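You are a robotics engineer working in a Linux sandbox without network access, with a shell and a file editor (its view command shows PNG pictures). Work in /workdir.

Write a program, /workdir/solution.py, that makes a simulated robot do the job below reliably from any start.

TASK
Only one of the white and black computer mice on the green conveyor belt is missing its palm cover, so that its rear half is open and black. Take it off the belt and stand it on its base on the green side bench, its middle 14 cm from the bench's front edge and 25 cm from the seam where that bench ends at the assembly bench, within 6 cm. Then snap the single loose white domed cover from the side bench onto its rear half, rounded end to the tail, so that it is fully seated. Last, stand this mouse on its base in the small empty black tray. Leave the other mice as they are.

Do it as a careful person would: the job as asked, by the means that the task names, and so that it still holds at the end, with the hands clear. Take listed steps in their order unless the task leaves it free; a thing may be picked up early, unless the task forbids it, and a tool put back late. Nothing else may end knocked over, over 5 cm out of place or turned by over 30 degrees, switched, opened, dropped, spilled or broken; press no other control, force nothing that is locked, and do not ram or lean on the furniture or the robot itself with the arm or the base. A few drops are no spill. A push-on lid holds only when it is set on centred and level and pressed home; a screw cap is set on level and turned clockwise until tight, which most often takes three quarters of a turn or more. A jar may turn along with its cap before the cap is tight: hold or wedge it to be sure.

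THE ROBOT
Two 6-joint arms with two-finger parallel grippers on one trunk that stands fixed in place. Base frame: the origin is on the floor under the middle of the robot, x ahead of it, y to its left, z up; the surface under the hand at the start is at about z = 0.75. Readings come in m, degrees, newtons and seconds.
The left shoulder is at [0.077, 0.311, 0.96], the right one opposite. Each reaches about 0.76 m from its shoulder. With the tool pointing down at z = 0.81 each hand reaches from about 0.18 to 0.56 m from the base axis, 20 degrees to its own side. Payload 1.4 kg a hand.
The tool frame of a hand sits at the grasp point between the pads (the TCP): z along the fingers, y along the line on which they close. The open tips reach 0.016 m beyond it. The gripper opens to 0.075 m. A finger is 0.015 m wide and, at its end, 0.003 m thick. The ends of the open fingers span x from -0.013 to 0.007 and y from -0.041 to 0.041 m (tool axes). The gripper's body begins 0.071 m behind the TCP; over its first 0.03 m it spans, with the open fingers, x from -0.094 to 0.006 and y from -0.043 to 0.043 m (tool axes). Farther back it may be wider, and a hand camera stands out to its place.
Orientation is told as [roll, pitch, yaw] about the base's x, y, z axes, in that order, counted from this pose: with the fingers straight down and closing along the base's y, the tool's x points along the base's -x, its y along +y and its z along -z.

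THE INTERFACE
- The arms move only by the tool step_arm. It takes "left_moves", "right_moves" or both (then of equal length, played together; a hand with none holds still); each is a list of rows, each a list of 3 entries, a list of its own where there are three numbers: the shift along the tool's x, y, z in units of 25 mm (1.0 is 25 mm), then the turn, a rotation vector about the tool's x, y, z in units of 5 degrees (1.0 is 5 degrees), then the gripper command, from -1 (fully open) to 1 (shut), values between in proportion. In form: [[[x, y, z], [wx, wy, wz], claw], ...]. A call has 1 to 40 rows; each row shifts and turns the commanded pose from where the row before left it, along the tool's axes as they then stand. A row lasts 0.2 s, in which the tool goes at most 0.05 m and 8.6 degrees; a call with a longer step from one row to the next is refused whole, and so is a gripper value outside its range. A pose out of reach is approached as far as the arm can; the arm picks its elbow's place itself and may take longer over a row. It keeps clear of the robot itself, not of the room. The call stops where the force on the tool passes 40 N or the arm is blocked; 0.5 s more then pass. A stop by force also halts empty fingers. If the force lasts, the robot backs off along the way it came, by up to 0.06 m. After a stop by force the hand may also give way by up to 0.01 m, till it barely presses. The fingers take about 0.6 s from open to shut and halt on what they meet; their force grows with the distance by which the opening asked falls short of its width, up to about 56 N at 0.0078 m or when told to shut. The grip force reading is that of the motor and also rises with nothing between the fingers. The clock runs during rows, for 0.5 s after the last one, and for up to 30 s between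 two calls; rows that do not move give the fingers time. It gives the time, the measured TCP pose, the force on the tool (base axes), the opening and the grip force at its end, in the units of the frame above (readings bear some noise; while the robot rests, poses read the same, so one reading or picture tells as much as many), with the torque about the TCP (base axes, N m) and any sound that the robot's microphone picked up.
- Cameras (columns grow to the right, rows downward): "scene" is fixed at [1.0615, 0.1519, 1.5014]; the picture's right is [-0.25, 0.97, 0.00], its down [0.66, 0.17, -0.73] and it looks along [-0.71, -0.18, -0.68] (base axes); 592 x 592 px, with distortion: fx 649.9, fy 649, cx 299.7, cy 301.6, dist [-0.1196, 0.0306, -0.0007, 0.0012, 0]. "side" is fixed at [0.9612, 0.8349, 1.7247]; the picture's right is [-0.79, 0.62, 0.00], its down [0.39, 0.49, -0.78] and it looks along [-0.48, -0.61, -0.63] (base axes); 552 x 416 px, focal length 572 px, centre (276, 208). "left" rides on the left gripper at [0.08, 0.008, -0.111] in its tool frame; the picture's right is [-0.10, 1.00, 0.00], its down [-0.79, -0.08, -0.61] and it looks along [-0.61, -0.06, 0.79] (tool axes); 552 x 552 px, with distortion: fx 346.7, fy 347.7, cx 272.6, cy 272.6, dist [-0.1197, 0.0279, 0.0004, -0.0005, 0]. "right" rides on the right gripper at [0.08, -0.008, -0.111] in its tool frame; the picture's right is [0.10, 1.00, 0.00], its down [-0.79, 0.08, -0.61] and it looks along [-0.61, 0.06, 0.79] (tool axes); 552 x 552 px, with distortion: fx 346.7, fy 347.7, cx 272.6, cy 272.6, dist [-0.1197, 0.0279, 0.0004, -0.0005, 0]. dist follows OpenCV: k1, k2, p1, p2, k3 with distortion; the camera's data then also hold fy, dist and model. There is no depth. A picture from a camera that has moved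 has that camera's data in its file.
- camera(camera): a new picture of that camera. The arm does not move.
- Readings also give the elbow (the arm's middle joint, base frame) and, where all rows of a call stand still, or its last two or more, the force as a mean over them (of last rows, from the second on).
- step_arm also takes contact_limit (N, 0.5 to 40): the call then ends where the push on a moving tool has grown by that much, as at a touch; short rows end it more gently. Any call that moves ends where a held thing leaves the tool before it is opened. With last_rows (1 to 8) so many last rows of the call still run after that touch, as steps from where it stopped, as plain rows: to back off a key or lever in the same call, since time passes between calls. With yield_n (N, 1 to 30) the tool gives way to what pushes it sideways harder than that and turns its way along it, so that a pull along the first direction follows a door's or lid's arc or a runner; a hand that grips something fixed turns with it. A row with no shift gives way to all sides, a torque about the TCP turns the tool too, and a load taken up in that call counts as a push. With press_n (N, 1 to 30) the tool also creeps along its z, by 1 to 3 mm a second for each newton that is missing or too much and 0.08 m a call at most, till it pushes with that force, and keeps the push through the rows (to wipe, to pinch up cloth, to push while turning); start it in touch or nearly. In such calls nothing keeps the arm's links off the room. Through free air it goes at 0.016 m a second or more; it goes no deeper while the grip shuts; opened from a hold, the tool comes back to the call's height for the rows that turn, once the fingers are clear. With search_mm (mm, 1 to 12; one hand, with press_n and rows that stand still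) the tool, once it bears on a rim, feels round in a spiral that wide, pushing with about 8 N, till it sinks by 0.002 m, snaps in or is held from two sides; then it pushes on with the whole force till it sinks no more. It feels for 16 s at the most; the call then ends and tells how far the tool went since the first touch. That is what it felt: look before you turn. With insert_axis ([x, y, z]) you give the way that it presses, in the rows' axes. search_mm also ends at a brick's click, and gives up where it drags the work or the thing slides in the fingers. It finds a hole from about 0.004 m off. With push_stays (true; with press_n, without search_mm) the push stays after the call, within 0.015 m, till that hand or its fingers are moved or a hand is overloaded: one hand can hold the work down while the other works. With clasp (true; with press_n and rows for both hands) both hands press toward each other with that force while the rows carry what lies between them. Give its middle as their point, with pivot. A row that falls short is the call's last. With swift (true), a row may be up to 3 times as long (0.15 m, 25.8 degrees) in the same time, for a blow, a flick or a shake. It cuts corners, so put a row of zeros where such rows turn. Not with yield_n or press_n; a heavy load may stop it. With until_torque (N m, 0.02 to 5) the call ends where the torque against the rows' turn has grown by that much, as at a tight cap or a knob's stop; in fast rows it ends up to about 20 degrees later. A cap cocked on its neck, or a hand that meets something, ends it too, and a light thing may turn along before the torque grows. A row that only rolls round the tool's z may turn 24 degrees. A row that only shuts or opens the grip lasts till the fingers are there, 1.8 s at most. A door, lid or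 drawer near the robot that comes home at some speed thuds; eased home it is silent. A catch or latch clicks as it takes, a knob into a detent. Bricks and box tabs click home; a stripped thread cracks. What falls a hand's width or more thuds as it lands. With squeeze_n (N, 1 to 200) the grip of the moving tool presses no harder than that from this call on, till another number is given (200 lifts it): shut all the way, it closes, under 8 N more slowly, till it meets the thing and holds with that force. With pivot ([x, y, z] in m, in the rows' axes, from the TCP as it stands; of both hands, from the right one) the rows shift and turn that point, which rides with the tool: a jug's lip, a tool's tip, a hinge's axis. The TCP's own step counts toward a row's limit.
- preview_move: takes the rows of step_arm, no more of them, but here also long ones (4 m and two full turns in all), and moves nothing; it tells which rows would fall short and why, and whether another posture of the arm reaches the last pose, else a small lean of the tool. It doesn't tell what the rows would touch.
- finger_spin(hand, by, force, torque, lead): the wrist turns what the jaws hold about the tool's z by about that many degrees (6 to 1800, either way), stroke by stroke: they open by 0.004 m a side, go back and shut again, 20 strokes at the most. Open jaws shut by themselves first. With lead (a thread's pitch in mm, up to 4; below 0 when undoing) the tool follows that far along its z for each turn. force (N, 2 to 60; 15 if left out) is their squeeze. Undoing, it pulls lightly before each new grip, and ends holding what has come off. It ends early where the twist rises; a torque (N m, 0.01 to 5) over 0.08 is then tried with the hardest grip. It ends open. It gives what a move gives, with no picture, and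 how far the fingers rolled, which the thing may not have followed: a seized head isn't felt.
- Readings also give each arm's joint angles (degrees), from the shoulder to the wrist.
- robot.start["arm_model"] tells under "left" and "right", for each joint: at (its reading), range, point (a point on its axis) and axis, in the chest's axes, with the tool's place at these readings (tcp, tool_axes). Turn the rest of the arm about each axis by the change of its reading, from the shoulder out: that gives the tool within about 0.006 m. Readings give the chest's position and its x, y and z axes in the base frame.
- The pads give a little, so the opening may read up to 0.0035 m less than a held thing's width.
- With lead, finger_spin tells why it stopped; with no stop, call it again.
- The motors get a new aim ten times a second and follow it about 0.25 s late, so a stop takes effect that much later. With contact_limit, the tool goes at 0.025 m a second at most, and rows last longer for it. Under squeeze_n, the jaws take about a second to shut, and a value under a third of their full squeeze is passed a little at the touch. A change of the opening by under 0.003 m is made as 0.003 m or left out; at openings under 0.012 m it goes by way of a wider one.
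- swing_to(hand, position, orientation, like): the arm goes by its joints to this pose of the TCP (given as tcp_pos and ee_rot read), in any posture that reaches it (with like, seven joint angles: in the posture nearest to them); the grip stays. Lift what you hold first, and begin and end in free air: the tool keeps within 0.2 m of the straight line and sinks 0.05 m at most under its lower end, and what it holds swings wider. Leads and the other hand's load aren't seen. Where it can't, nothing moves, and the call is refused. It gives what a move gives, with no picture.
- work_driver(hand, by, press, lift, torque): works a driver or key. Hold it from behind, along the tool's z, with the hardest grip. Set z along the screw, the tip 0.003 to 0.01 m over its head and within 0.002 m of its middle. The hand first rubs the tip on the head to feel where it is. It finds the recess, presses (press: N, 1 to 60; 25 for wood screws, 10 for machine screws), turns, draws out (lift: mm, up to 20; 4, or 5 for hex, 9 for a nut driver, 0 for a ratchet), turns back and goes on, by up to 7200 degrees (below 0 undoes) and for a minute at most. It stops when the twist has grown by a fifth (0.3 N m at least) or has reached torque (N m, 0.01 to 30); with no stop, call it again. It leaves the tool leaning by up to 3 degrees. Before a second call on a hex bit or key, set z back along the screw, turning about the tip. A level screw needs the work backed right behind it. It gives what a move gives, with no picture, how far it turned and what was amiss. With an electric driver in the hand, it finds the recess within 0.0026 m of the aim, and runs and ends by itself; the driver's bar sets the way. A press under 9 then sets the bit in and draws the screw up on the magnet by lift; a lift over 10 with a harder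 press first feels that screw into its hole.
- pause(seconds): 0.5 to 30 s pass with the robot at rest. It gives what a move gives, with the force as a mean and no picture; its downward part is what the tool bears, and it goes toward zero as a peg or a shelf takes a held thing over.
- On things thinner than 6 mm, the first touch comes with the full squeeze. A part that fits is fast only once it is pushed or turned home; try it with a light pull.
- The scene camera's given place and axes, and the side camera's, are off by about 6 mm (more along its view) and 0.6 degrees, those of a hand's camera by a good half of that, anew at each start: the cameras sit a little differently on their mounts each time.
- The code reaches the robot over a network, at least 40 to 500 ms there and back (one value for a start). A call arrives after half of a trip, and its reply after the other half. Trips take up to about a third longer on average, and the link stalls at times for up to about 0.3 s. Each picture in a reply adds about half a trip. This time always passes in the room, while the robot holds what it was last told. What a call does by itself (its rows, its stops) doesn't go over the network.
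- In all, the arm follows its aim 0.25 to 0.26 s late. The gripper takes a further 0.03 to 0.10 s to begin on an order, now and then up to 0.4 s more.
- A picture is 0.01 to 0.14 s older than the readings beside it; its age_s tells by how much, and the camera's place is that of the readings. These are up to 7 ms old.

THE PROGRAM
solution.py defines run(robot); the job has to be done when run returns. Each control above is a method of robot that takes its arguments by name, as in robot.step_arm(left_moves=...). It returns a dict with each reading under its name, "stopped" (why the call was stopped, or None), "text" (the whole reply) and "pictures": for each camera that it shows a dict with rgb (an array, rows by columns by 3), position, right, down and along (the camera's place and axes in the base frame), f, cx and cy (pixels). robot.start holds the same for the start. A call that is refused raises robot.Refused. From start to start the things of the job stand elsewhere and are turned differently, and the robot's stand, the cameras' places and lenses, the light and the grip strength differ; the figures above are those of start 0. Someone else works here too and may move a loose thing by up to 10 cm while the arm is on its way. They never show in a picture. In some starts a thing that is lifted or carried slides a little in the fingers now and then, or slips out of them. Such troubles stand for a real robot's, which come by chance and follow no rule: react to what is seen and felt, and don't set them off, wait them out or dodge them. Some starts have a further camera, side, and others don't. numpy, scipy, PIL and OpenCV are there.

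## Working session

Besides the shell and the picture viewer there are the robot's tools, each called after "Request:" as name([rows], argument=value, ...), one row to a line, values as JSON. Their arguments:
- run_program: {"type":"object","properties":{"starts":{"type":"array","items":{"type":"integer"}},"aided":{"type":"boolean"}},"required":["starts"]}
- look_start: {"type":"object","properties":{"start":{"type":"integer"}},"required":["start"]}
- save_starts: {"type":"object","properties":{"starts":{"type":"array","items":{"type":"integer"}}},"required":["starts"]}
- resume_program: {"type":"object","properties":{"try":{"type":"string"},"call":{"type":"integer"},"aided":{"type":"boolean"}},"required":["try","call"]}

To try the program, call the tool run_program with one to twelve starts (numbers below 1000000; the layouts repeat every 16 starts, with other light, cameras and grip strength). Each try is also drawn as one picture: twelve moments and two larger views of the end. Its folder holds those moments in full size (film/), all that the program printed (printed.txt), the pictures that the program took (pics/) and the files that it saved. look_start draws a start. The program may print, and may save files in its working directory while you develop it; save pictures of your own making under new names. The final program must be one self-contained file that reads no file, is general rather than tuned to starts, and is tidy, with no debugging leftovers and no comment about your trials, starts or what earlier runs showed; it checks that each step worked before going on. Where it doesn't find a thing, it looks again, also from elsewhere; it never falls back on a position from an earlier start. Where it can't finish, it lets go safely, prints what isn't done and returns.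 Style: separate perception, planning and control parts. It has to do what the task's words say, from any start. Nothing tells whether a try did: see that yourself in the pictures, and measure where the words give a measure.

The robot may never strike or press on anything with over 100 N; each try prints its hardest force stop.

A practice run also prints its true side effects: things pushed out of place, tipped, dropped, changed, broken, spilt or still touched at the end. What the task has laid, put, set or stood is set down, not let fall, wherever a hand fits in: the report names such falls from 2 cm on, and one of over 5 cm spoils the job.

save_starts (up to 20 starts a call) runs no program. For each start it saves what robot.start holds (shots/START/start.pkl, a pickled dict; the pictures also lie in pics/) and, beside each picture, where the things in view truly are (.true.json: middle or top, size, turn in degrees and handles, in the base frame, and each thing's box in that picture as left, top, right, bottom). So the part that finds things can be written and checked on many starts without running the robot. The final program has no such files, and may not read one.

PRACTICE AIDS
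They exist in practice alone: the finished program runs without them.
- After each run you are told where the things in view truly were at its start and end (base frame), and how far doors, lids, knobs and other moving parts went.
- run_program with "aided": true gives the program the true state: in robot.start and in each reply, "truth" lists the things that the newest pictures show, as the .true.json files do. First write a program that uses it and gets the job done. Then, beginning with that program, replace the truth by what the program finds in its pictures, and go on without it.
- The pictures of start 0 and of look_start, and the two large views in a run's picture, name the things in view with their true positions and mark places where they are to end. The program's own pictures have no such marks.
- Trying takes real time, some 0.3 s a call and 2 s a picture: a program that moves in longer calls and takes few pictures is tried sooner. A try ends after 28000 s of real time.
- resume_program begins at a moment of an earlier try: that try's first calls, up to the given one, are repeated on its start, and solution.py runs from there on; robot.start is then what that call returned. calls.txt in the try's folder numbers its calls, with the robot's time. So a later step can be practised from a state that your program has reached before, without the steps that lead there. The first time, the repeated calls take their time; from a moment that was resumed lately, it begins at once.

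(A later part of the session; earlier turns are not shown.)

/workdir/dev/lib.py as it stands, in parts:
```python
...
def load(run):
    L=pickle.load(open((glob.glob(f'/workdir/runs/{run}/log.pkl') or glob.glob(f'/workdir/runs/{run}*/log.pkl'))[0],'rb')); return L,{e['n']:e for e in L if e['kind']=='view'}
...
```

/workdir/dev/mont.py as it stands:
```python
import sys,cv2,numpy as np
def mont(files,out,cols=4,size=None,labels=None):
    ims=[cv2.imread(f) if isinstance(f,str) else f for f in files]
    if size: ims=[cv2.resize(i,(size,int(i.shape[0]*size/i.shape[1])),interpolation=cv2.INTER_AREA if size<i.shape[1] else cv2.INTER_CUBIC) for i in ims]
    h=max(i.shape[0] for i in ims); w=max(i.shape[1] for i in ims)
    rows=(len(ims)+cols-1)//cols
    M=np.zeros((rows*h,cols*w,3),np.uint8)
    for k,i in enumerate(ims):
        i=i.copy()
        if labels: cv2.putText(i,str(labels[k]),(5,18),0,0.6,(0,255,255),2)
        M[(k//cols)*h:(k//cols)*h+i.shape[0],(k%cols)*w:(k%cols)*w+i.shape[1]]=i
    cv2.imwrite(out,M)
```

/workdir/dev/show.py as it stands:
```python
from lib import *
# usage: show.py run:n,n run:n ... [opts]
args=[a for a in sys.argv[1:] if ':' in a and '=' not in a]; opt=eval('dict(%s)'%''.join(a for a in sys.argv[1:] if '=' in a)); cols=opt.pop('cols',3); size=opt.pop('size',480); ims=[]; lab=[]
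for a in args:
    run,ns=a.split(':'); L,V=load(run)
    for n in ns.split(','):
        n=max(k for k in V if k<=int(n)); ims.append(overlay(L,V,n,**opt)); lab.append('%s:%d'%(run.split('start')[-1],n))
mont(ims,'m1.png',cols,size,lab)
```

Request:
run_program(starts=[2,3,4,5,6,7,8,9,10,11,12,13], aided=true)

```text
start 2: the program ran to its end; ended at 208 s after 89 calls; force stops 0; side effects: none; picture: runs/026_start2/film.png
truly, at the start (base frame, m): loose-covered mouse middle [0.607, 0.21, 0.772], turned 120.0 degrees; side bench top [0.34, 0.13, 0.75], turned -90.0 degrees; black tray top [0.272, -0.299, 0.754], turned 167.0 degrees; white palm cover middle [0.34, -0.02, 0.762], turned -90.0 degrees; bag of light guides middle [0.355, 0.55, 0.798], turned -90.0 degrees; black parts tray middle [0.272, -0.299, 0.76], turned 167.0 degrees; frosted light guide middle [0.515, -0.165, 0.757], turned -81.0 degrees; frosted light guide middle [0.53, -0.188, 0.759], turned 0.0 degrees; frosted light guide middle [0.543, -0.175, 0.752], turned -157.0 degrees; frosted light guide middle [0.545, -0.189, 0.758], turned -134.0 degrees; frosted light guide middle [0.548, -0.201, 0.76], turned -110.0 degrees; left mouse button middle [0.558, 0.026, 0.78], turned to -0.0 degrees (shut 0.0, open 1.0); frosted light guide middle [0.555, -0.214, 0.77], turned -180.0 degrees; yellow thumb button middle [0.568, 0.01, 0.775], slid to -0.0 (shut 0.0, open 0.001); scroll wheel middle [0.555, 0.046, 0.777], turned to -0.0 degrees (shut 0.0, open 360.0); frosted light guide middle [0.556, -0.218, 0.761], turned -111.0 degrees
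truly, at the end (base frame, m): loose-covered mouse middle [0.331, 0.142, 0.769], turned 131.0 degrees; side bench top [0.34, 0.13, 0.75], turned -90.0 degrees; black tray top [0.272, -0.299, 0.754], turned 167.0 degrees; frosted light guide middle [0.323, 0.135, 0.778], turned 131.0 degrees; yellow speed button middle [0.338, 0.148, 0.784], slid to -0.0 (shut 0.0, open 0.001); left mouse button middle [0.339, 0.173, 0.777], turned to -0.0 degrees (shut 0.0, open 1.0); right mouse button middle [0.363, 0.146, 0.777], turned to -0.0 degrees (shut 0.0, open 1.0); yellow thumb button middle [0.32, 0.174, 0.772], slid to -0.0 (shut 0.0, open 0.001); scroll wheel middle [0.357, 0.165, 0.774], turned to -0.0 degrees (shut 0.0, open 360.0); white palm cover middle [0.308, 0.075, 0.762], turned 180.0 degrees; black parts tray middle [0.272, -0.299, 0.76], turned 167.0 degrees; scroll wheel middle [0.555, 0.046, 0.777], turned to -0.0 degrees (shut 0.0, open 360.0); right mouse button middle [0.568, 0.061, 0.78], turned to -0.0 degrees (shut 0.0, open 1.0); left mouse button middle [0.558, 0.026, 0.78], turned to -0.0 degrees (shut 0.0, open 1.0); yellow speed button middle [0.579, 0.039, 0.787], slid to -0.0 (shut 0.0, open 0.001); yellow thumb button middle [0.568, 0.01, 0.775], slid to -0.0 (shut 0.0, open 0.001)
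truly, parts that move: left mouse button turns from 0 (shut) to 1 (open) degrees: -0 at the start, -0 to -0 on the way, -0 at the end; yellow thumb button slides from 0 (shut) to 1 (open) mm: -0 at the start, -0 to -0 on the way, -0 at the end; scroll wheel turns from 0 (shut) to 360 (open) degrees: -0 at the start, -0 to -0 on the way, -0 at the end; right mouse button turns from 0 (shut) to 1 (open) degrees: -0 at the start, -0 to -0 on the way, -0 at the end; scroll wheel turns from 0 (shut) to 360 (open) degrees: -0 at the start, -0 to -0 on the way, -0 at the end; left mouse button turns from 0 (shut) to 1 (open) degrees: -0 at the start, -0 to -0 on the way, -0 at the end; yellow speed button slides from 0 (shut) to 1 (open) mm: -0 at the start, -0 to -0 on the way, -0 at the end; left mouse button turns from 0 (shut) to 1 (open) degrees: -0 at the start, -0 to -0 on the way, -0 at the end
end 89 t=207

start 3: the program ran to its end; ended at 45 s after 6 calls; force stops 0; side effects: none; picture: runs/026_start3/film.png
truly, at the start (base frame, m): loose-covered mouse middle [0.597, 0.141, 0.772], turned -150.0 degrees; side bench top [0.34, 0.08, 0.75], turned -90.0 degrees; black tray top [0.317, -0.334, 0.754], turned -41.0 degrees; bag of light guides middle [0.355, 0.5, 0.798], turned -90.0 degrees; black parts tray middle [0.317, -0.334, 0.76], turned -41.0 degrees; white palm cover middle [0.34, -0.07, 0.762], turned -90.0 degrees; frosted light guide middle [0.515, -0.215, 0.757], turned -81.0 degrees; frosted light guide middle [0.53, -0.238, 0.759], turned 0.0 degrees; frosted light guide middle [0.545, -0.239, 0.758], turned -134.0 degrees; frosted light guide middle [0.548, -0.251, 0.76], turned -110.0 degrees; frosted light guide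 middle [0.543, -0.225, 0.752], turned -157.0 degrees; frosted light guide middle [0.555, -0.264, 0.77], turned -180.0 degrees; frosted light guide middle [0.556, -0.268, 0.761], turned -111.0 degrees; left mouse button middle [0.554, 0.639, 0.78], turned to -0.0 degrees (shut 0.0, open 1.0); yellow thumb button middle [0.564, 0.623, 0.775], slid to -0.0 (shut 0.0, open 0.001); frosted light guide middle [0.57, -0.252, 0.767], turned 52.0 degrees
truly, at the end (base frame, m): loose-covered mouse middle [0.597, 0.141, 0.772], turned -150.0 degrees; side bench top [0.34, 0.08, 0.75], turned -90.0 degrees; black tray top [0.317, -0.334, 0.754], turned -41.0 degrees; scroll wheel middle [0.58, 0.171, 0.777], turned to -0.0 degrees (shut 0.0, open 360.0); right mouse button middle [0.6, 0.174, 0.78], turned to -0.0 degrees (shut 0.0, open 1.0); left mouse button middle [0.568, 0.155, 0.78], turned to -0.0 degrees (shut 0.0, open 1.0); yellow speed button middle [0.593, 0.15, 0.787], slid to -0.0 (shut 0.0, open 0.001); yellow thumb button middle [0.588, 0.269, 0.775], slid to -0.0 (shut 0.0, open 0.001); left mouse button middle [0.574, 0.282, 0.78], turned to -0.0 degrees (shut 0.0, open 1.0); yellow thumb button middle [0.564, 0.137, 0.775], slid to -0.0 (shut 0.0, open 0.001); yellow speed button middle [0.591, 0.3, 0.787], slid to -0.0 (shut 0.0, open 0.001); frosted light guide middle [0.603, 0.132, 0.781], turned -150.0 degrees; scroll wheel middle [0.566, 0.3, 0.777], turned to -0.0 degrees (shut 0.0, open 360.0); frosted light guide middle [0.611, 0.3, 0.781], turned -90.0 degrees; right mouse button middle [0.574, 0.318, 0.78], turned to -0.0 degrees (shut 0.0, open 1.0); finished mouse middle [0.601, 0.3, 0.772], turned -90.0 degrees
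truly, parts that move: left mouse button turns from 0 (shut) to 1 (open) degrees: -0 at the start, -0 to -0 on the way, -0 at the end; yellow thumb button slides from 0 (shut) to 1 (open) mm: -0 at the start, -0 to -0 on the way, -0 at the end; right mouse button turns from 0 (shut) to 1 (open) degrees: -0 at the start, -0 to -0 on the way, -0 at the end; scroll wheel turns from 0 (shut) to 360 (open) degrees: -0 at the start, -0 to -0 on the way, -0 at the end; right mouse button turns from 0 (shut) to 1 (open) degrees: -0 at the start, -0 to -0 on the way, -0 at the end; scroll wheel turns from 0 (shut) to 360 (open) degrees: -0 at the start, -0 to -0 on the way, -0 at the end; right mouse button turns from 0 (shut) to 1 (open) degrees: -0 at the start, -0 to -0 on the way, -0 at the end; left mouse button turns from 0 (shut) to 1 (open) degrees: -0 at the start, -0 to -0 on the way, -0 at the end
Traceback (most recent call last):
end 6 t=43

start 4: the program ran to its end; ended at 212 s after 90 calls; force stops 0; side effects: none; picture: runs/026_start4/film.png
truly, at the start (base frame, m): loose-covered mouse middle [0.577, 0.2, 0.772], turned -74.0 degrees; side bench top [0.34, 0.13, 0.75], turned -90.0 degrees; black tray top [0.292, -0.299, 0.754], turned 143.0 degrees; bag of light guides middle [0.355, 0.55, 0.798], turned -90.0 degrees; white palm cover middle [0.34, -0.02, 0.762], turned -90.0 degrees; black parts tray middle [0.292, -0.299, 0.76], turned 143.0 degrees; frosted light guide middle [0.515, -0.165, 0.757], turned -81.0 degrees; left mouse button middle [0.554, 0.689, 0.78], turned to -0.0 degrees (shut 0.0, open 1.0); frosted light guide middle [0.53, -0.188, 0.759], turned 0.0 degrees; right mouse button middle [0.574, 0.368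, 0.78], turned to -0.0 degrees (shut 0.0, open 1.0); frosted light guide middle [0.545, -0.189, 0.758], turned -134.0 degrees; frosted light guide middle [0.543, -0.175, 0.752], turned -157.0 degrees; frosted light guide middle [0.548, -0.201, 0.76], turned -110.0 degrees; frosted light guide middle [0.555, -0.214, 0.77], turned -180.0 degrees; scroll wheel middle [0.566, 0.35, 0.777], turned to -0.0 degrees (shut 0.0, open 360.0); right mouse button middle [0.562, 0.724, 0.78], turned to -0.0 degrees (shut 0.0, open 1.0)
truly, at the end (base frame, m): loose-covered mouse middle [0.348, 0.132, 0.769], turned -136.0 degrees; side bench top [0.34, 0.13, 0.75], turned -90.0 degrees; black tray top [0.292, -0.299, 0.754], turned 143.0 degrees; frosted light guide middle [0.356, 0.124, 0.778], turned -136.0 degrees; yellow speed button middle [0.342, 0.139, 0.784], slid to -0.0 (shut 0.0, open 0.001); white palm cover middle [0.374, 0.093, 0.768], turned -143.0 degrees; left mouse button middle [0.317, 0.139, 0.777], turned to -0.0 degrees (shut 0.0, open 1.0); right mouse button middle [0.343, 0.164, 0.777], turned to -0.0 degrees (shut 0.0, open 1.0); yellow thumb button middle [0.317, 0.12, 0.772], slid to -0.0 (shut 0.0, open 0.001); scroll wheel middle [0.324, 0.157, 0.774], turned to -0.0 degrees (shut 0.0, open 360.0); scroll wheel middle [0.555, 0.046, 0.777], turned to -0.0 degrees (shut 0.0, open 360.0); right mouse button middle [0.568, 0.061, 0.78], turned to -0.0 degrees (shut 0.0, open 1.0); left mouse button middle [0.558, 0.026, 0.78], turned to -0.0 degrees (shut 0.0, open 1.0); yellow speed button middle [0.579, 0.039, 0.787], slid to -0.0 (shut 0.0, open 0.001); black parts tray middle [0.292, -0.299, 0.76], turned 143.0 degrees; finished mouse middle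 [0.588, 0.037, 0.772], turned -105.0 degrees
truly, parts that move: left mouse button turns from 0 (shut) to 1 (open) degrees: -0 at the start, -0 to -0 on the way, -0 at the end; right mouse button turns from 0 (shut) to 1 (open) degrees: -0 at the start, -0 to -0 on the way, -0 at the end; scroll wheel turns from 0 (shut) to 360 (open) degrees: -0 at the start, -0 to -0 on the way, -0 at the end; right mouse button turns from 0 (shut) to 1 (open) degrees: -0 at the start, -0 to -0 on the way, -0 at the end; right mouse button turns from 0 (shut) to 1 (open) degrees: -0 at the start, -0 to -0 on the way, -0 at the end; left mouse button turns from 0 (shut) to 1 (open) degrees: -0 at the start, -0 to -0 on the way, -0 at the end; yellow speed button slides from 0 (shut) to 1 (open) mm: -0 at the start, -0 to -0 on the way, -0 at the end; left mouse button turns from 0 (shut) to 1 (open) degrees: -0 at the start, -0 to -0 on the way, -0 at the end
end 90 t=211

start 5: the program ran to its end; ended at 48 s after 6 calls; force stops 0; side effects: none; picture: runs/026_start5/film.png
truly, at the start (base frame, m): loose-covered mouse middle [0.636, 0.129, 0.772], turned -155.0 degrees; side bench top [0.34, 0.08, 0.75], turned -90.0 degrees; black tray top [0.35, -0.358, 0.754], turned -168.0 degrees; black parts tray middle [0.35, -0.358, 0.76], turned -168.0 degrees; white palm cover middle [0.34, -0.07, 0.762], turned -90.0 degrees; frosted light guide middle [0.515, -0.215, 0.757], turned -81.0 degrees; frosted light guide middle [0.53, -0.238, 0.759], turned 0.0 degrees; frosted light guide middle [0.545, -0.239, 0.758], turned -134.0 degrees; frosted light guide middle [0.548, -0.251, 0.76], turned -110.0 degrees; frosted light guide middle [0.555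, -0.264, 0.77], turned -180.0 degrees; frosted light guide middle [0.543, -0.225, 0.752], turned -157.0 degrees; frosted light guide middle [0.556, -0.268, 0.761], turned -111.0 degrees; frosted light guide middle [0.57, -0.252, 0.767], turned 52.0 degrees; frosted light guide middle [0.562, -0.274, 0.754], turned -131.0 degrees; frosted light guide middle [0.57, -0.275, 0.762], turned -8.0 degrees; frosted light guide middle [0.587, -0.265, 0.763], turned 95.0 degrees
truly, at the end (base frame, m): loose-covered mouse middle [0.636, 0.129, 0.772], turned -155.0 degrees; side bench top [0.34, 0.08, 0.75], turned -90.0 degrees; black tray top [0.35, -0.358, 0.754], turned -168.0 degrees; left mouse button middle [0.574, 0.282, 0.78], turned to -0.0 degrees (shut 0.0, open 1.0); yellow speed button middle [0.591, 0.3, 0.787], slid to -0.0 (shut 0.0, open 0.001); frosted light guide middle [0.611, 0.3, 0.781], turned -90.0 degrees; scroll wheel middle [0.566, 0.3, 0.777], turned to -0.0 degrees (shut 0.0, open 360.0); white palm cover middle [0.639, 0.3, 0.777], turned -90.0 degrees; scroll wheel middle [0.621, 0.161, 0.777], turned to -0.0 degrees (shut 0.0, open 360.0); finished mouse middle [0.601, 0.3, 0.772], turned -90.0 degrees; right mouse button middle [0.574, 0.318, 0.78], turned to -0.0 degrees (shut 0.0, open 1.0); right mouse button middle [0.641, 0.161, 0.78], turned to -0.0 degrees (shut 0.0, open 1.0); left mouse button middle [0.608, 0.146, 0.78], turned to -0.0 degrees (shut 0.0, open 1.0); yellow speed button middle [0.632, 0.138, 0.787], slid to -0.0 (shut 0.0, open 0.001); yellow thumb button middle [0.603, 0.128, 0.775], slid to -0.0 (shut 0.0, open 0.001); frosted light guide middle [0.641, 0.12, 0.781], turned -155.0 degrees
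truly, parts that move: right mouse button turns from 0 (shut) to 1 (open) degrees: -0 at the start, -0 to -0 on the way, -0 at the end; scroll wheel turns from 0 (shut) to 360 (open) degrees: -0 at the start, -0 to -0 on the way, -0 at the end; left mouse button turns from 0 (shut) to 1 (open) degrees: -0 at the start, -0 to -0 on the way, -0 at the end; yellow speed button slides from 0 (shut) to 1 (open) mm: -0 at the start, -0 to -0 on the way, -0 at the end; left mouse button turns from 0 (shut) to 1 (open) degrees: -0 at the start, -0 to -0 on the way, -0 at the end; scroll wheel turns from 0 (shut) to 360 (open) degrees: -0 at the start, -0 to -0 on the way, -0 at the end; scroll wheel turns from 0 (shut) to 360 (open) degrees: -0 at the start, -0 to -0 on the way, -0 at the end; right mouse button turns from 0 (shut) to 1 (open) degrees: -0 at the start, -0 to -0 on the way, -0 at the end
Traceback (most recent call last):
end 6 t=47

start 6: the program ran to its end; ended at 212 s after 101 calls; force stops 0; side effects: none; picture: runs/026_start6/film.png
truly, at the start (base frame, m): loose-covered mouse middle [0.694, 0.196, 0.772], turned 77.0 degrees; side bench top [0.39, 0.13, 0.75], turned -90.0 degrees; black tray top [0.414, -0.223, 0.754], turned 88.0 degrees; bag of light guides middle [0.405, 0.55, 0.798], turned -90.0 degrees; white palm cover middle [0.39, -0.02, 0.762], turned -90.0 degrees; black parts tray middle [0.414, -0.223, 0.76], turned 88.0 degrees; frosted light guide middle [0.565, -0.165, 0.757], turned -81.0 degrees; frosted light guide middle [0.58, -0.188, 0.759], turned 0.0 degrees; frosted light guide middle [0.593, -0.175, 0.752], turned -157.0 degrees; frosted light guide middle [0.595, -0.189, 0.758], turned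 -134.0 degrees; frosted light guide middle [0.598, -0.201, 0.76], turned -110.0 degrees; frosted light guide middle [0.605, -0.214, 0.77], turned -180.0 degrees; frosted light guide middle [0.606, -0.218, 0.761], turned -111.0 degrees; left mouse button middle [0.608, 0.026, 0.78], turned to -0.0 degrees (shut 0.0, open 1.0); scroll wheel middle [0.605, 0.046, 0.777], turned to -0.0 degrees (shut 0.0, open 360.0); frosted light guide middle [0.62, -0.202, 0.767], turned 52.0 degrees
truly, at the end (base frame, m): loose-covered mouse middle [0.389, 0.137, 0.769], turned 141.0 degrees; side bench top [0.39, 0.13, 0.75], turned -90.0 degrees; black tray top [0.414, -0.223, 0.754], turned 88.0 degrees; frosted light guide middle [0.383, 0.129, 0.778], turned 141.0 degrees; yellow speed button middle [0.395, 0.145, 0.784], slid to -0.0 (shut 0.0, open 0.001); right mouse button middle [0.42, 0.146, 0.777], turned to -0.0 degrees (shut 0.0, open 1.0); left mouse button middle [0.392, 0.169, 0.777], turned to -0.0 degrees (shut 0.0, open 1.0); yellow thumb button middle [0.373, 0.166, 0.772], slid to -0.0 (shut 0.0, open 0.001); scroll wheel middle [0.411, 0.164, 0.774], turned to -0.0 degrees (shut 0.0, open 360.0); white palm cover middle [0.37, 0.073, 0.764], turned 176.0 degrees; scroll wheel middle [0.605, 0.046, 0.777], turned to -0.0 degrees (shut 0.0, open 360.0); right mouse button middle [0.618, 0.061, 0.78], turned to -0.0 degrees (shut 0.0, open 1.0); left mouse button middle [0.608, 0.026, 0.78], turned to -0.0 degrees (shut 0.0, open 1.0); yellow speed button middle [0.629, 0.039, 0.787], slid to -0.0 (shut 0.0, open 0.001); finished mouse middle [0.638, 0.037, 0.772], turned -105.0 degrees; frosted light guide middle [0.649, 0.034, 0.781], turned -105.0 degrees
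truly, parts that move: left mouse button turns from 0 (shut) to 1 (open) degrees: -0 at the start, -0 to -0 on the way, -0 at the end; scroll wheel turns from 0 (shut) to 360 (open) degrees: -0 at the start, -0 to -0 on the way, -0 at the end; right mouse button turns from 0 (shut) to 1 (open) degrees: -0 at the start, -0 to -0 on the way, -0 at the end; yellow speed button slides from 0 (shut) to 1 (open) mm: -0 at the start, -0 to -0 on the way, -0 at the end; yellow thumb button slides from 0 (shut) to 1 (open) mm: -0 at the start, -0 to -0 on the way, -0 at the end; left mouse button turns from 0 (shut) to 1 (open) degrees: -0 at the start, -0 to -0 on the way, -0 at the end; scroll wheel turns from 0 (shut) to 360 (open) degrees: -0 at the start, -0 to -0 on the way, -0 at the end; left mouse button turns from 0 (shut) to 1 (open) degrees: -0 at the start, -0 to -0 on the way, -0 at the end
end 101 t=211

start 7: the program ran to its end; ended at 203 s after 87 calls; force stops 0; side effects: mouse/cap on the floor; picture: runs/026_start7/film.png
truly, at the start (base frame, m): loose-covered mouse middle [0.625, 0.195, 0.772], turned 99.0 degrees; side bench top [0.34, 0.08, 0.75], turned -90.0 degrees; black tray top [0.289, -0.324, 0.754], turned 54.0 degrees; white palm cover middle [0.34, -0.07, 0.762], turned -90.0 degrees; bag of light guides middle [0.355, 0.5, 0.798], turned -90.0 degrees; black parts tray middle [0.289, -0.324, 0.76], turned 54.0 degrees; frosted light guide middle [0.515, -0.215, 0.757], turned -81.0 degrees; frosted light guide middle [0.53, -0.238, 0.759], turned 0.0 degrees; frosted light guide middle [0.543, -0.225, 0.752], turned -157.0 degrees; left mouse button middle [0.558, -0.024, 0.78], turned to -0.0 degrees (shut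 0.0, open 1.0); frosted light guide middle [0.545, -0.239, 0.758], turned -134.0 degrees; yellow thumb button middle [0.568, -0.04, 0.775], slid to -0.0 (shut 0.0, open 0.001); frosted light guide middle [0.548, -0.251, 0.76], turned -110.0 degrees; scroll wheel middle [0.555, -0.004, 0.777], turned to -0.0 degrees (shut 0.0, open 360.0); frosted light guide middle [0.555, -0.264, 0.77], turned -180.0 degrees; yellow speed button middle [0.579, -0.011, 0.787], slid to -0.0 (shut 0.0, open 0.001)
truly, at the end (base frame, m): loose-covered mouse middle [0.338, 0.094, 0.769], turned 61.0 degrees; side bench top [0.34, 0.08, 0.75], turned -90.0 degrees; black tray top [0.289, -0.324, 0.754], turned 54.0 degrees; frosted light guide middle [0.329, 0.099, 0.778], turned 61.0 degrees; yellow speed button middle [0.346, 0.089, 0.784], slid to -0.0 (shut 0.0, open 0.001); right mouse button middle [0.352, 0.065, 0.777], turned to -0.0 degrees (shut 0.0, open 1.0); left mouse button middle [0.37, 0.097, 0.777], turned to -0.0 degrees (shut 0.0, open 1.0); yellow thumb button middle [0.364, 0.115, 0.772], slid to -0.0 (shut 0.0, open 0.001); scroll wheel middle [0.368, 0.077, 0.774], turned to -0.0 degrees (shut 0.0, open 360.0); bag of light guides middle [0.355, 0.5, 0.798], turned -90.0 degrees; scroll wheel middle [0.555, -0.004, 0.777], turned to -0.0 degrees (shut 0.0, open 360.0); right mouse button middle [0.568, 0.011, 0.78], turned to -0.0 degrees (shut 0.0, open 1.0); left mouse button middle [0.558, -0.024, 0.78], turned to -0.0 degrees (shut 0.0, open 1.0); yellow speed button middle [0.579, -0.011, 0.787], slid to -0.0 (shut 0.0, open 0.001); finished mouse middle [0.588, -0.013, 0.772], turned -105.0 degrees; frosted light guide middle [0.599, -0.016, 0.781],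 turned -105.0 degrees
truly, parts that move: left mouse button turns from 0 (shut) to 1 (open) degrees: -0 at the start, -0 to -0 on the way, -0 at the end; yellow thumb button slides from 0 (shut) to 1 (open) mm: -0 at the start, -0 to -0 on the way, -0 at the end; scroll wheel turns from 0 (shut) to 360 (open) degrees: -0 at the start, -0 to -0 on the way, -0 at the end; yellow speed button slides from 0 (shut) to 1 (open) mm: -0 at the start, -0 to -0 on the way, -0 at the end; left mouse button turns from 0 (shut) to 1 (open) degrees: -0 at the start, -0 to -0 on the way, -0 at the end; left mouse button turns from 0 (shut) to 1 (open) degrees: -0 at the start, -0 to -0 on the way, -0 at the end; scroll wheel turns from 0 (shut) to 360 (open) degrees: -0 at the start, -0 to -0 on the way, -0 at the end; right mouse button turns from 0 (shut) to 1 (open) degrees: -0 at the start, -0 to -0 on the way, -0 at the end
end 87 t=202

start 8: the program ran to its end; ended at 186 s after 92 calls; force stops 0; side effects: none; picture: runs/026_start8/film.png
truly, at the start (base frame, m): loose-covered mouse middle [0.695, 0.179, 0.772], turned -116.0 degrees; side bench top [0.34, 0.08, 0.75], turned -90.0 degrees; black tray top [0.366, -0.364, 0.754], turned -168.0 degrees; white palm cover middle [0.34, -0.07, 0.762], turned -90.0 degrees; bag of light guides middle [0.355, 0.5, 0.798], turned -90.0 degrees; frosted light guide middle [0.515, -0.215, 0.757], turned -81.0 degrees; frosted light guide middle [0.53, -0.238, 0.759], turned 0.0 degrees; frosted light guide middle [0.543, -0.225, 0.752], turned -157.0 degrees; frosted light guide middle [0.545, -0.239, 0.758], turned -134.0 degrees; black parts tray middle [0.366, -0.364, 0.76], turned -168.0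 degrees; frosted light guide middle [0.548, -0.251, 0.76], turned -110.0 degrees; frosted light guide middle [0.555, -0.264, 0.77], turned -180.0 degrees; frosted light guide middle [0.556, -0.268, 0.761], turned -111.0 degrees; frosted light guide middle [0.57, -0.252, 0.767], turned 52.0 degrees; frosted light guide middle [0.562, -0.274, 0.754], turned -131.0 degrees; left mouse button middle [0.558, -0.024, 0.78], turned to -0.0 degrees (shut 0.0, open 1.0)
truly, at the end (base frame, m): loose-covered mouse middle [0.35, 0.09, 0.769], turned -172.0 degrees; side bench top [0.34, 0.08, 0.75], turned -90.0 degrees; black tray top [0.366, -0.364, 0.754], turned -168.0 degrees; frosted light guide middle [0.351, 0.079, 0.778], turned -172.0 degrees; yellow speed button middle [0.349, 0.1, 0.784], slid to -0.0 (shut 0.0, open 0.001); left mouse button middle [0.328, 0.114, 0.777], turned to -0.0 degrees (shut 0.0, open 1.0); yellow thumb button middle [0.318, 0.098, 0.772], slid to -0.0 (shut 0.0, open 0.001); right mouse button middle [0.364, 0.119, 0.777], turned to -0.0 degrees (shut 0.0, open 1.0); scroll wheel middle [0.345, 0.124, 0.774], turned to 0.0 degrees (shut 0.0, open 360.0); white palm cover middle [0.35, 0.003, 0.766], turned -156.0 degrees; black parts tray middle [0.366, -0.364, 0.76], turned -168.0 degrees; scroll wheel middle [0.555, -0.004, 0.777], turned to -0.0 degrees (shut 0.0, open 360.0); right mouse button middle [0.568, 0.011, 0.78], turned to -0.0 degrees (shut 0.0, open 1.0); left mouse button middle [0.558, -0.024, 0.78], turned to -0.0 degrees (shut 0.0, open 1.0); yellow speed button middle [0.579, -0.011, 0.787], slid to -0.0 (shut 0.0, open 0.001); finished mouse middle [0.588, -0.013, 0.772], turned -105.0 degrees
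truly, parts that move: left mouse button turns from 0 (shut) to 1 (open) degrees: -0 at the start, -0 to -0 on the way, -0 at the end; right mouse button turns from 0 (shut) to 1 (open) degrees: -0 at the start, -0 to -0 on the way, -0 at the end; right mouse button turns from 0 (shut) to 1 (open) degrees: -0 at the start, -0 to -0 on the way, -0 at the end; scroll wheel turns from 0 (shut) to 360 (open) degrees: -0 at the start, -0 to -0 on the way, -0 at the end; yellow thumb button slides from 0 (shut) to 1 (open) mm: -0 at the start, -0 to -0 on the way, -0 at the end; yellow speed button slides from 0 (shut) to 1 (open) mm: -0 at the start, -0 to -0 on the way, -0 at the end; left mouse button turns from 0 (shut) to 1 (open) degrees: -0 at the start, -0 to -0 on the way, -0 at the end; scroll wheel turns from 0 (shut) to 360 (open) degrees: -0 at the start, -0 to -0 on the way, -0 at the end
end 92 t=185

start 9: the program ran to its end; ended at 53 s after 11 calls; force stops 0; side effects: none; picture: runs/026_start9/film.png
truly, at the start (base frame, m): loose-covered mouse middle [0.63, 0.243, 0.772], turned -82.0 degrees; side bench top [0.34, 0.13, 0.75], turned -90.0 degrees; black tray top [0.361, -0.317, 0.754], turned 162.0 degrees; bag of light guides middle [0.355, 0.551, 0.798], turned -90.0 degrees; white palm cover middle [0.34, -0.02, 0.762], turned -90.0 degrees; frosted light guide middle [0.515, -0.165, 0.757], turned -81.0 degrees; black parts tray middle [0.361, -0.317, 0.76], turned 162.0 degrees; frosted light guide middle [0.53, -0.188, 0.759], turned 0.0 degrees; frosted light guide middle [0.543, -0.175, 0.752], turned -157.0 degrees; frosted light guide middle [0.545, -0.189, 0.758], turned -134.0 degrees; frosted light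 guide middle [0.548, -0.201, 0.76], turned -110.0 degrees; left mouse button middle [0.558, 0.026, 0.78], turned to -0.0 degrees (shut 0.0, open 1.0); frosted light guide middle [0.555, -0.214, 0.77], turned -179.0 degrees; yellow thumb button middle [0.568, 0.01, 0.775], slid to -0.0 (shut 0.0, open 0.001); frosted light guide middle [0.556, -0.218, 0.761], turned -111.0 degrees; scroll wheel middle [0.555, 0.046, 0.777], turned to -0.0 degrees (shut 0.0, open 360.0)
truly, at the end (base frame, m): loose-covered mouse middle [0.63, 0.243, 0.772], turned -82.0 degrees; side bench top [0.34, 0.13, 0.75], turned -90.0 degrees; black tray top [0.361, -0.317, 0.754], turned 162.0 degrees; frosted light guide middle [0.641, 0.244, 0.781], turned -82.0 degrees; yellow speed button middle [0.621, 0.242, 0.787], slid to -0.0 (shut 0.0, open 0.001); right mouse button middle [0.602, 0.258, 0.78], turned to -0.0 degrees (shut 0.0, open 1.0); left mouse button middle [0.607, 0.221, 0.78], turned to -0.0 degrees (shut 0.0, open 1.0); yellow thumb button middle [0.622, 0.211, 0.775], slid to -0.0 (shut 0.0, open 0.001); scroll wheel middle [0.596, 0.238, 0.777], turned to -0.0 degrees (shut 0.0, open 360.0); yellow thumb button middle [0.588, 0.319, 0.775], slid to -0.0 (shut 0.0, open 0.001); white palm cover middle [0.639, 0.35, 0.777], turned -90.0 degrees; frosted light guide middle [0.611, 0.35, 0.781], turned -90.0 degrees; left mouse button middle [0.574, 0.332, 0.78], turned to -0.0 degrees (shut 0.0, open 1.0); yellow speed button middle [0.591, 0.35, 0.787], slid to -0.0 (shut 0.0, open 0.001); finished mouse middle [0.6, 0.35, 0.772], turned -90.0 degrees; right mouse button middle [0.574, 0.368, 0.78], turned to -0.0 degrees (shut 0.0, open 1.0)
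truly, parts that move: left mouse button turns from 0 (shut) to 1 (open) degrees: -0 at the start, -0 to -0 on the way, -0 at the end; yellow thumb button slides from 0 (shut) to 1 (open) mm: -0 at the start, -0 to -0 on the way, -0 at the end; scroll wheel turns from 0 (shut) to 360 (open) degrees: -0 at the start, -0 to -0 on the way, -0 at the end; right mouse button turns from 0 (shut) to 1 (open) degrees: -0 at the start, -0 to -0 on the way, -0 at the end; scroll wheel turns from 0 (shut) to 360 (open) degrees: -0 at the start, -0 to -0 on the way, -0 at the end; left mouse button turns from 0 (shut) to 1 (open) degrees: -0 at the start, -0 to -0 on the way, -0 at the end; yellow speed button slides from 0 (shut) to 1 (open) mm: -0 at the start, -0 to -0 on the way, -0 at the end; left mouse button turns from 0 (shut) to 1 (open) degrees: -0 at the start, -0 to -0 on the way, -0 at the end
Traceback (most recent call last):
end 11 t=52

start 10: the program ran to its end; ended at 187 s after 94 calls; force stops 0; side effects: none; picture: runs/026_start10/film.png
truly, at the start (base frame, m): loose-covered mouse middle [0.697, 0.188, 0.772], turned -93.0 degrees; side bench top [0.39, 0.18, 0.75], turned -90.0 degrees; black tray top [0.421, -0.154, 0.754], turned 13.0 degrees; white palm cover middle [0.39, 0.03, 0.762], turned -90.0 degrees; black parts tray middle [0.421, -0.154, 0.76], turned 13.0 degrees; bag of light guides middle [0.405, 0.6, 0.798], turned -90.0 degrees; frosted light guide middle [0.565, -0.115, 0.757], turned -81.0 degrees; frosted light guide middle [0.58, -0.138, 0.759], turned 0.0 degrees; frosted light guide middle [0.593, -0.125, 0.752], turned -157.0 degrees; frosted light guide middle [0.595, -0.139, 0.758], turned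 -134.0 degrees; frosted light guide middle [0.598, -0.151, 0.76], turned -110.0 degrees; frosted light guide middle [0.605, -0.164, 0.77], turned -180.0 degrees; frosted light guide middle [0.606, -0.168, 0.761], turned -111.0 degrees; frosted light guide middle [0.62, -0.152, 0.767], turned 52.0 degrees; left mouse button middle [0.608, 0.076, 0.78], turned to -0.0 degrees (shut 0.0, open 1.0); frosted light guide middle [0.612, -0.174, 0.754], turned -131.0 degrees
truly, at the end (base frame, m): loose-covered mouse middle [0.395, 0.184, 0.769], turned -82.0 degrees; side bench top [0.39, 0.18, 0.75], turned -90.0 degrees; black tray top [0.421, -0.154, 0.754], turned 13.0 degrees; frosted light guide middle [0.406, 0.185, 0.778], turned -82.0 degrees; yellow speed button middle [0.386, 0.182, 0.784], slid to -0.0 (shut 0.0, open 0.001); white palm cover middle [0.433, 0.189, 0.776], turned -82.0 degrees; right mouse button middle [0.366, 0.198, 0.777], turned to -0.0 degrees (shut 0.0, open 1.0); left mouse button middle [0.372, 0.162, 0.777], turned to -0.0 degrees (shut 0.0, open 1.0); yellow thumb button middle [0.387, 0.151, 0.772], slid to -0.0 (shut 0.0, open 0.001); scroll wheel middle [0.361, 0.179, 0.774], turned to -0.0 degrees (shut 0.0, open 360.0); scroll wheel middle [0.605, 0.096, 0.777], turned to -0.0 degrees (shut 0.0, open 360.0); right mouse button middle [0.618, 0.111, 0.78], turned to -0.0 degrees (shut 0.0, open 1.0); left mouse button middle [0.608, 0.076, 0.78], turned to -0.0 degrees (shut 0.0, open 1.0); yellow speed button middle [0.629, 0.089, 0.787], slid to -0.0 (shut 0.0, open 0.001); finished mouse middle [0.638, 0.087, 0.772], turned -105.0 degrees; frosted light guide middle [0.649, 0.084, 0.781], turned -105.0 degrees
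truly, parts that move: left mouse button turns from 0 (shut) to 1 (open) degrees: -0 at the start, -0 to -0 on the way, -0 at the end; scroll wheel turns from 0 (shut) to 360 (open) degrees: -0 at the start, -0 to -0 on the way, -0 at the end; right mouse button turns from 0 (shut) to 1 (open) degrees: -0 at the start, -0 to -0 on the way, -0 at the end; yellow speed button slides from 0 (shut) to 1 (open) mm: -0 at the start, -0 to -0 on the way, -0 at the end; yellow thumb button slides from 0 (shut) to 1 (open) mm: -0 at the start, -0 to -0 on the way, -0 at the end; scroll wheel turns from 0 (shut) to 360 (open) degrees: -0 at the start, -0 to -0 on the way, -0 at the end; right mouse button turns from 0 (shut) to 1 (open) degrees: -0 at the start, -0 to -0 on the way, -0 at the end; left mouse button turns from 0 (shut) to 1 (open) degrees: -0 at the start, -0 to -0 on the way, -0 at the end
end 94 t=186

start 11: the program ran to its end; ended at 200 s after 108 calls; force stops 0; side effects: none; picture: runs/026_start11/film.png
truly, at the start (base frame, m): loose-covered mouse middle [0.582, 0.157, 0.772], turned -99.0 degrees; side bench top [0.34, 0.13, 0.75], turned -90.0 degrees; black tray top [0.316, -0.187, 0.754], turned 36.0 degrees; bag of light guides middle [0.355, 0.551, 0.798], turned -90.0 degrees; white palm cover middle [0.34, -0.02, 0.762], turned -90.0 degrees; black parts tray middle [0.316, -0.187, 0.76], turned 36.0 degrees; right mouse button middle [0.574, 0.368, 0.78], turned to -0.0 degrees (shut 0.0, open 1.0); scroll wheel middle [0.566, 0.35, 0.777], turned to -0.0 degrees (shut 0.0, open 360.0); yellow speed button middle [0.591, 0.35, 0.787], slid to -0.0 (shut 0.0, open 0.001); frosted light guide middle [0.515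, -0.165, 0.757], turned -81.0 degrees; left mouse button middle [0.574, 0.332, 0.78], turned to -0.0 degrees (shut 0.0, open 1.0); limp polythene of a slit bag middle [0.362, 0.86, 0.754], its own corners [[0.298, 0.916, 0.751], [0.311, 0.793, 0.759], [0.428, 0.814, 0.753], [0.414, 0.917, 0.75]], 93% lying open; finished mouse middle [0.6, 0.35, 0.772], turned -90.0 degrees; frosted light guide middle [0.53, -0.188, 0.759], turned 0.0 degrees; frosted light guide middle [0.611, 0.35, 0.781], turned -90.0 degrees; left mouse button middle [0.558, 0.026, 0.78], turned to -0.0 degrees (shut 0.0, open 1.0)
truly, at the end (base frame, m): loose-covered mouse middle [0.33, 0.132, 0.769], turned -128.0 degrees; side bench top [0.34, 0.13, 0.75], turned -90.0 degrees; black tray top [0.316, -0.187, 0.754], turned 36.0 degrees; frosted light guide middle [0.339, 0.125, 0.778], turned -128.0 degrees; yellow speed button middle [0.323, 0.137, 0.784], slid to -0.0 (shut 0.0, open 0.001); white palm cover middle [0.361, 0.108, 0.776], turned -127.0 degrees; left mouse button middle [0.298, 0.134, 0.777], turned to -0.0 degrees (shut 0.0, open 1.0); right mouse button middle [0.321, 0.162, 0.777], turned to -0.0 degrees (shut 0.0, open 1.0); yellow thumb button middle [0.302, 0.115, 0.772], slid to -0.0 (shut 0.0, open 0.001); scroll wheel middle [0.303, 0.153, 0.774], turned to -0.0 degrees (shut 0.0, open 360.0); scroll wheel middle [0.555, 0.046, 0.777], turned to -0.0 degrees (shut 0.0, open 360.0); right mouse button middle [0.568, 0.061, 0.78], turned to -0.0 degrees (shut 0.0, open 1.0); left mouse button middle [0.558, 0.026, 0.78], turned to -0.0 degrees (shut 0.0, open 1.0); yellow speed button middle [0.579, 0.039, 0.787], slid to -0.0 (shut 0.0, open 0.001); yellow thumb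 button middle [0.568, 0.01, 0.775], slid to -0.0 (shut 0.0, open 0.001); finished mouse middle [0.588, 0.037, 0.772], turned -105.0 degrees
truly, parts that move: right mouse button turns from 0 (shut) to 1 (open) degrees: -0 at the start, -0 to -0 on the way, -0 at the end; scroll wheel turns from 0 (shut) to 360 (open) degrees: -0 at the start, -0 to -0 on the way, -0 at the end; yellow speed button slides from 0 (shut) to 1 (open) mm: -0 at the start, -0 to -0 on the way, -0 at the end; left mouse button turns from 0 (shut) to 1 (open) degrees: -0 at the start, -0 to -0 on the way, -0 at the end; left mouse button turns from 0 (shut) to 1 (open) degrees: -0 at the start, -0 to -0 on the way, -0 at the end; yellow thumb button slides from 0 (shut) to 1 (open) mm: -0 at the start, -0 to -0 on the way, -0 at the end; left mouse button turns from 0 (shut) to 1 (open) degrees: -0 at the start, -0 to -0 on the way, -0 at the end; scroll wheel turns from 0 (shut) to 360 (open) degrees: -0 at the start, -0 to -0 on the way, -0 at the end
end 108 t=200

start 12: the program ran to its end; ended at 221 s after 93 calls; force stops 0; side effects: none; picture: runs/026_start12/film.png
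truly, at the start (base frame, m): loose-covered mouse middle [0.614, 0.251, 0.772], turned -90.0 degrees; side bench top [0.29, 0.18, 0.75], turned -90.0 degrees; black tray top [0.321, -0.15, 0.754], turned 156.0 degrees; black parts tray middle [0.321, -0.15, 0.76], turned 156.0 degrees; white palm cover middle [0.29, 0.03, 0.762], turned -90.0 degrees; frosted light guide middle [0.465, -0.115, 0.757], turned -81.0 degrees; frosted light guide middle [0.48, -0.138, 0.759], turned 0.0 degrees; frosted light guide middle [0.493, -0.125, 0.752], turned -157.0 degrees; frosted light guide middle [0.495, -0.139, 0.758], turned -134.0 degrees; frosted light guide middle [0.498, -0.151, 0.76], turned -110.0 degrees; frosted light guide middle [0.505, -0.164, 0.77], turned -180.0 degrees; frosted light guide middle [0.506, -0.168, 0.761], turned -111.0 degrees; frosted light guide middle [0.52, -0.152, 0.767], turned 52.0 degrees; frosted light guide middle [0.512, -0.174, 0.754], turned -131.0 degrees; frosted light guide middle [0.52, -0.175, 0.762], turned -8.0 degrees; left mouse button middle [0.524, 0.382, 0.78], turned to -0.0 degrees (shut 0.0, open 1.0)
truly, at the end (base frame, m): loose-covered mouse middle [0.296, 0.202, 0.769], turned -21.0 degrees; side bench top [0.29, 0.18, 0.75], turned -90.0 degrees; black tray top [0.321, -0.15, 0.754], turned 156.0 degrees; frosted light guide middle [0.3, 0.212, 0.778], turned -21.0 degrees; yellow speed button middle [0.293, 0.193, 0.784], slid to -0.0 (shut 0.0, open 0.001); white palm cover middle [0.31, 0.238, 0.776], turned -23.0 degrees; right mouse button middle [0.27, 0.183, 0.777], turned to -0.0 degrees (shut 0.0, open 1.0); left mouse button middle [0.304, 0.17, 0.777], turned to -0.0 degrees (shut 0.0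, open 1.0); yellow thumb button middle [0.321, 0.179, 0.772], slid to -0.0 (shut 0.0, open 0.001); scroll wheel middle [0.284, 0.17, 0.774], turned to -0.0 degrees (shut 0.0, open 360.0); scroll wheel middle [0.505, 0.096, 0.777], turned to -0.0 degrees (shut 0.0, open 360.0); right mouse button middle [0.518, 0.111, 0.78], turned to -0.0 degrees (shut 0.0, open 1.0); left mouse button middle [0.508, 0.076, 0.78], turned to -0.0 degrees (shut 0.0, open 1.0); yellow speed button middle [0.529, 0.089, 0.787], slid to -0.0 (shut 0.0, open 0.001); left mouse button middle [0.524, 0.382, 0.78], turned to -0.0 degrees (shut 0.0, open 1.0); finished mouse middle [0.538, 0.087, 0.772], turned -105.0 degrees
truly, parts that move: left mouse button turns from 0 (shut) to 1 (open) degrees: -0 at the start, -0 to -0 on the way, -0 at the end; scroll wheel turns from 0 (shut) to 360 (open) degrees: -0 at the start, -0 to -0 on the way, -0 at the end; right mouse button turns from 0 (shut) to 1 (open) degrees: -0 at the start, -0 to -0 on the way, -0 at the end; left mouse button turns from 0 (shut) to 1 (open) degrees: -0 at the start, -0 to -0 on the way, -0 at the end; yellow speed button slides from 0 (shut) to 1 (open) mm: -0 at the start, -0 to -0 on the way, -0 at the end; yellow thumb button slides from 0 (shut) to 1 (open) mm: -0 at the start, -0 to -0 on the way, -0 at the end; left mouse button turns from 0 (shut) to 1 (open) degrees: -0 at the start, -0 to -0 on the way, -0 at the end; right mouse button turns from 0 (shut) to 1 (open) degrees: -0 at the start, -0 to -0 on the way, -0 at the end
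end 93 t=220

start 13: the program ran to its end; ended at 193 s after 90 calls; force stops 0; side effects: none; picture: runs/026_start13/film.png
truly, at the start (base frame, m): loose-covered mouse middle [0.686, 0.186, 0.772], turned -125.0 degrees; side bench top [0.34, 0.08, 0.75], turned -90.0 degrees; black tray top [0.356, -0.279, 0.754], turned 98.0 degrees; black parts tray middle [0.356, -0.279, 0.76], turned 98.0 degrees; white palm cover middle [0.34, -0.07, 0.762], turned -90.0 degrees; bag of light guides middle [0.355, 0.5, 0.798], turned -90.0 degrees; frosted light guide middle [0.515, -0.215, 0.757], turned -81.0 degrees; frosted light guide middle [0.53, -0.238, 0.759], turned 0.0 degrees; frosted light guide middle [0.543, -0.225, 0.752], turned -157.0 degrees; frosted light guide middle [0.545, -0.239, 0.758], turned -134.0 degrees; frosted light guide middle [0.548, -0.251, 0.76], turned -110.0 degrees; frosted light guide middle [0.555, -0.264, 0.77], turned -180.0 degrees; frosted light guide middle [0.556, -0.268, 0.761], turned -111.0 degrees; frosted light guide middle [0.57, -0.252, 0.767], turned 52.0 degrees; frosted light guide middle [0.562, -0.274, 0.754], turned -131.0 degrees; frosted light guide middle [0.57, -0.275, 0.762], turned -8.0 degrees
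truly, at the end (base frame, m): loose-covered mouse middle [0.354, 0.095, 0.769], turned -164.0 degrees; side bench top [0.34, 0.08, 0.75], turned -90.0 degrees; black tray top [0.356, -0.279, 0.754], turned 98.0 degrees; frosted light guide middle [0.357, 0.085, 0.778], turned -164.0 degrees; yellow speed button middle [0.351, 0.104, 0.784], slid to -0.0 (shut 0.0, open 0.001); white palm cover middle [0.373, 0.047, 0.768], turned -163.0 degrees; right mouse button middle [0.364, 0.126, 0.777], turned to -0.0 degrees (shut 0.0, open 1.0); left mouse button middle [0.329, 0.116, 0.777], turned to -0.0 degrees (shut 0.0, open 1.0); yellow thumb button middle [0.321, 0.099, 0.772], slid to -0.0 (shut 0.0, open 0.001); scroll wheel middle [0.344, 0.128, 0.774], turned to -0.0 degrees (shut 0.0, open 360.0); scroll wheel middle [0.555, -0.004, 0.777], turned to -0.0 degrees (shut 0.0, open 360.0); right mouse button middle [0.568, 0.011, 0.78], turned to -0.0 degrees (shut 0.0, open 1.0); left mouse button middle [0.558, -0.024, 0.78], turned to -0.0 degrees (shut 0.0, open 1.0); yellow speed button middle [0.579, -0.011, 0.787], slid to -0.0 (shut 0.0, open 0.001); finished mouse middle [0.588, -0.013, 0.772], turned -105.0 degrees; frosted light guide middle [0.599, -0.016, 0.781], turned -105.0 degrees
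truly, parts that move: left mouse button turns from 0 (shut) to 1 (open) degrees: -0 at the start, -0 to -0 on the way, -0 at the end; yellow thumb button slides from 0 (shut) to 1 (open) mm: -0 at the start, -0 to -0 on the way, -0 at the end; right mouse button turns from 0 (shut) to 1 (open) degrees: -0 at the start, -0 to -0 on the way, -0 at the end; scroll wheel turns from 0 (shut) to 360 (open) degrees: -0 at the start, -0 to -0 on the way, -0 at the end; right mouse button turns from 0 (shut) to 1 (open) degrees: -0 at the start, -0 to -0 on the way, -0 at the end; left mouse button turns from 0 (shut) to 1 (open) degrees: -0 at the start, -0 to -0 on the way, -0 at the end; yellow speed button slides from 0 (shut) to 1 (open) mm: -0 at the start, -0 to -0 on the way, -0 at the end; scroll wheel turns from 0 (shut) to 360 (open) degrees: -0 at the start, -0 to -0 on the way, -0 at the end
end 90 t=192
```

```bash
cd /workdir/dev; for s in 3 5 9; do grep -vE '^\s+(File|~|\^|try|return|job|while|arm|raise|self|_run)' ../runs/026_start$s/out.txt | cut -c1-150; done; grep FAULT ../runs/026*/out.txt | grep dropped | cut -c9-120
```

```text
FAULT /workdir/runs/026_start3 ('drop', 'cover', 0.8)
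# 0 t=0 survey
    ? 3 mouse 0.52 ['(584 -20 750 h-14 l0)', '(595 292 750 h0 l0)'] 7.0s
    ? 3 open mouse 0.52 ['(593 135 750 h-60 l0)'] 6.7s
    ? 3 tray 0.52 ['(315 -343 749 h48 l0)'] 3.3s
    ? 3 cover 0.52 ['(338 -79 749 h1 l0)', '(620 -26 750 h-15 l0)', '(632 300 749 h1 l0)'] 5.0s
# 3 t=6 stand_on_bench
  plan 3 open mouse (593 135 750 h-60 l0) left y29 h89 t32 -> (340 81 750 h-45 l0) z22  room 25
    ? 6 open mouse 0.045 [] 0.2s
    ? 6 open mouse 0.14 [] 3.3s
   TROUBLE 6 the open mouse is not where it was ['stand_on_bench', 'fetch', 'g', 'inspect']
Traceback (most recent call last):
<run_path>.Trouble: the open mouse is not where it was
end 6 t=43
FAULT /workdir/runs/026_start5 ('drop', 'cover', 0.65)
# 0 t=0 survey
    ? 3 mouse 0.52 ['(582 -7 750 h-14 l0)', '(592 307 750 h0 l0)'] 7.3s
    ? 3 open mouse 0.52 ['(630 137 750 h-63 l0)'] 7.2s
    ? 3 tray 0.52 ['(345 -354 749 h102 l0)'] 3.6s
    ? 3 cover 0.52 ['(334 -65 749 h0 l0)', '(614 -22 750 h-12 l0)', '(625 306 750 h1 l0)'] 5.3s
# 3 t=10 stand_on_bench
  plan 3 open mouse (630 137 750 h-63 l0) left y34 h89 t40 -> (341 93 750 h-67 l0) z22  room 6
    ? 6 open mouse 0.045 [] 0.3s
    ? 6 open mouse 0.14 [] 3.2s
   TROUBLE 6 the open mouse is not where it was ['stand_on_bench', 'fetch', 'g', 'inspect']
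Traceback (most recent call last):
<run_path>.Trouble: the open mouse is not where it was
end 6 t=47
FAULT /workdir/runs/026_start9 ('lay', 38)
# 0 t=0 survey
    ? 3 mouse 0.52 ['(587 365 750 h-1 l0)', '(571 45 750 h-15 l0)'] 8.0s
    ? 3 open mouse 0.52 ['(617 255 750 h6 l0)'] 8.1s
    ? 3 tray 0.52 ['(337 -312 750 h71 l0)'] 4.1s
    ? 3 cover 0.52 ['(320 -9 749 h0 l0)', '(601 35 750 h-7 l0)', '(618 367 750 h-8 l0)'] 6.0s
# 3 t=8 stand_on_bench
  plan 3 open mouse (617 255 750 h6 l0) left y27 h89 t28 -> (321 136 750 h6 l0) z22  room 27
    ? 6 open mouse 0.045 ['(621 244 745 h8 l4)'] 0.2s
    ? 6 mouse 0.045 ['(588 350 747 h1 l4)'] 0.5s
  plan 6 open mouse (621 244 745 h8 l4) left y29 h89 t32 -> (321 136 750 h14 l0) z22  room 18
      . 11 open mouse ['0.23/202', '0.91/238'] [ 3.4  6.6  2.8 -0.3  0.1 -0.1]
   TROUBLE 11 the open mouse is out of reach ['stand_on_bench', 'fetch', 'pick', 'descend']
Traceback (most recent call last):
<run_path>.Trouble: the open mouse is out of reach
end 11 t=52
026_start10/out.txt:FAULT dropped in lay [-0.2 -3.1 23.4 -0.   0.1  0. ]
026_start11/out.txt:FAULT dropped in lay [ 0.5 -2.3 12.1 -0.1 -0.  -0.1]
026_start12/out.txt:FAULT dropped in lay [-1.4 -5.7 36.9  0.   0.1  0.1]
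026_start13/out.txt:FAULT dropped cover (367 44 803 h-75 l3)
026_start2/out.txt:FAULT dropped cover (309 76 801 h-104 l2)
026_start4/out.txt:FAULT dropped cover (370 106 801 h-43 l0)
026_start6/out.txt:FAULT dropped cover (371 71 801 h-106 l2)
026_start7/out.txt:FAULT dropped cover (313 99 802 h148 l3)
026_start8/out.txt:FAULT dropped cover (350 17 800 h-56 l1)
```

```bash
cd /workdir/dev; export OMP_NUM_THREADS=1 OPENBLAS_NUM_THREADS=1; python - <<'E'
from lib import *
for r in ('026_start3','026_start5'):
    L,V=load(r); print([(e['shape'],round(e['support'],2),e['count']) for e in L if e['kind']=='fit' and e['n']==6])
E
python show.py 026_start3:6 026_start5:6 026_start9:6 size=500
```

```text
[('OPEN_MOUSE', 0.9, 164), ('OPEN_MOUSE', 0.9, 164), ('OPEN_MOUSE', 0.45, 53), ('OPEN_MOUSE', 0.18, 168), ('OPEN_MOUSE', 0.13, 197), ('OPEN_MOUSE', 0.22, 46), ('OPEN_MOUSE', 0.2, 103)]
[('OPEN_MOUSE', 0.89, 148), ('OPEN_MOUSE', 0.89, 148), ('OPEN_MOUSE', 0.22, 164), ('OPEN_MOUSE', 0.24, 141), ('OPEN_MOUSE', 0.11, 55)]
```

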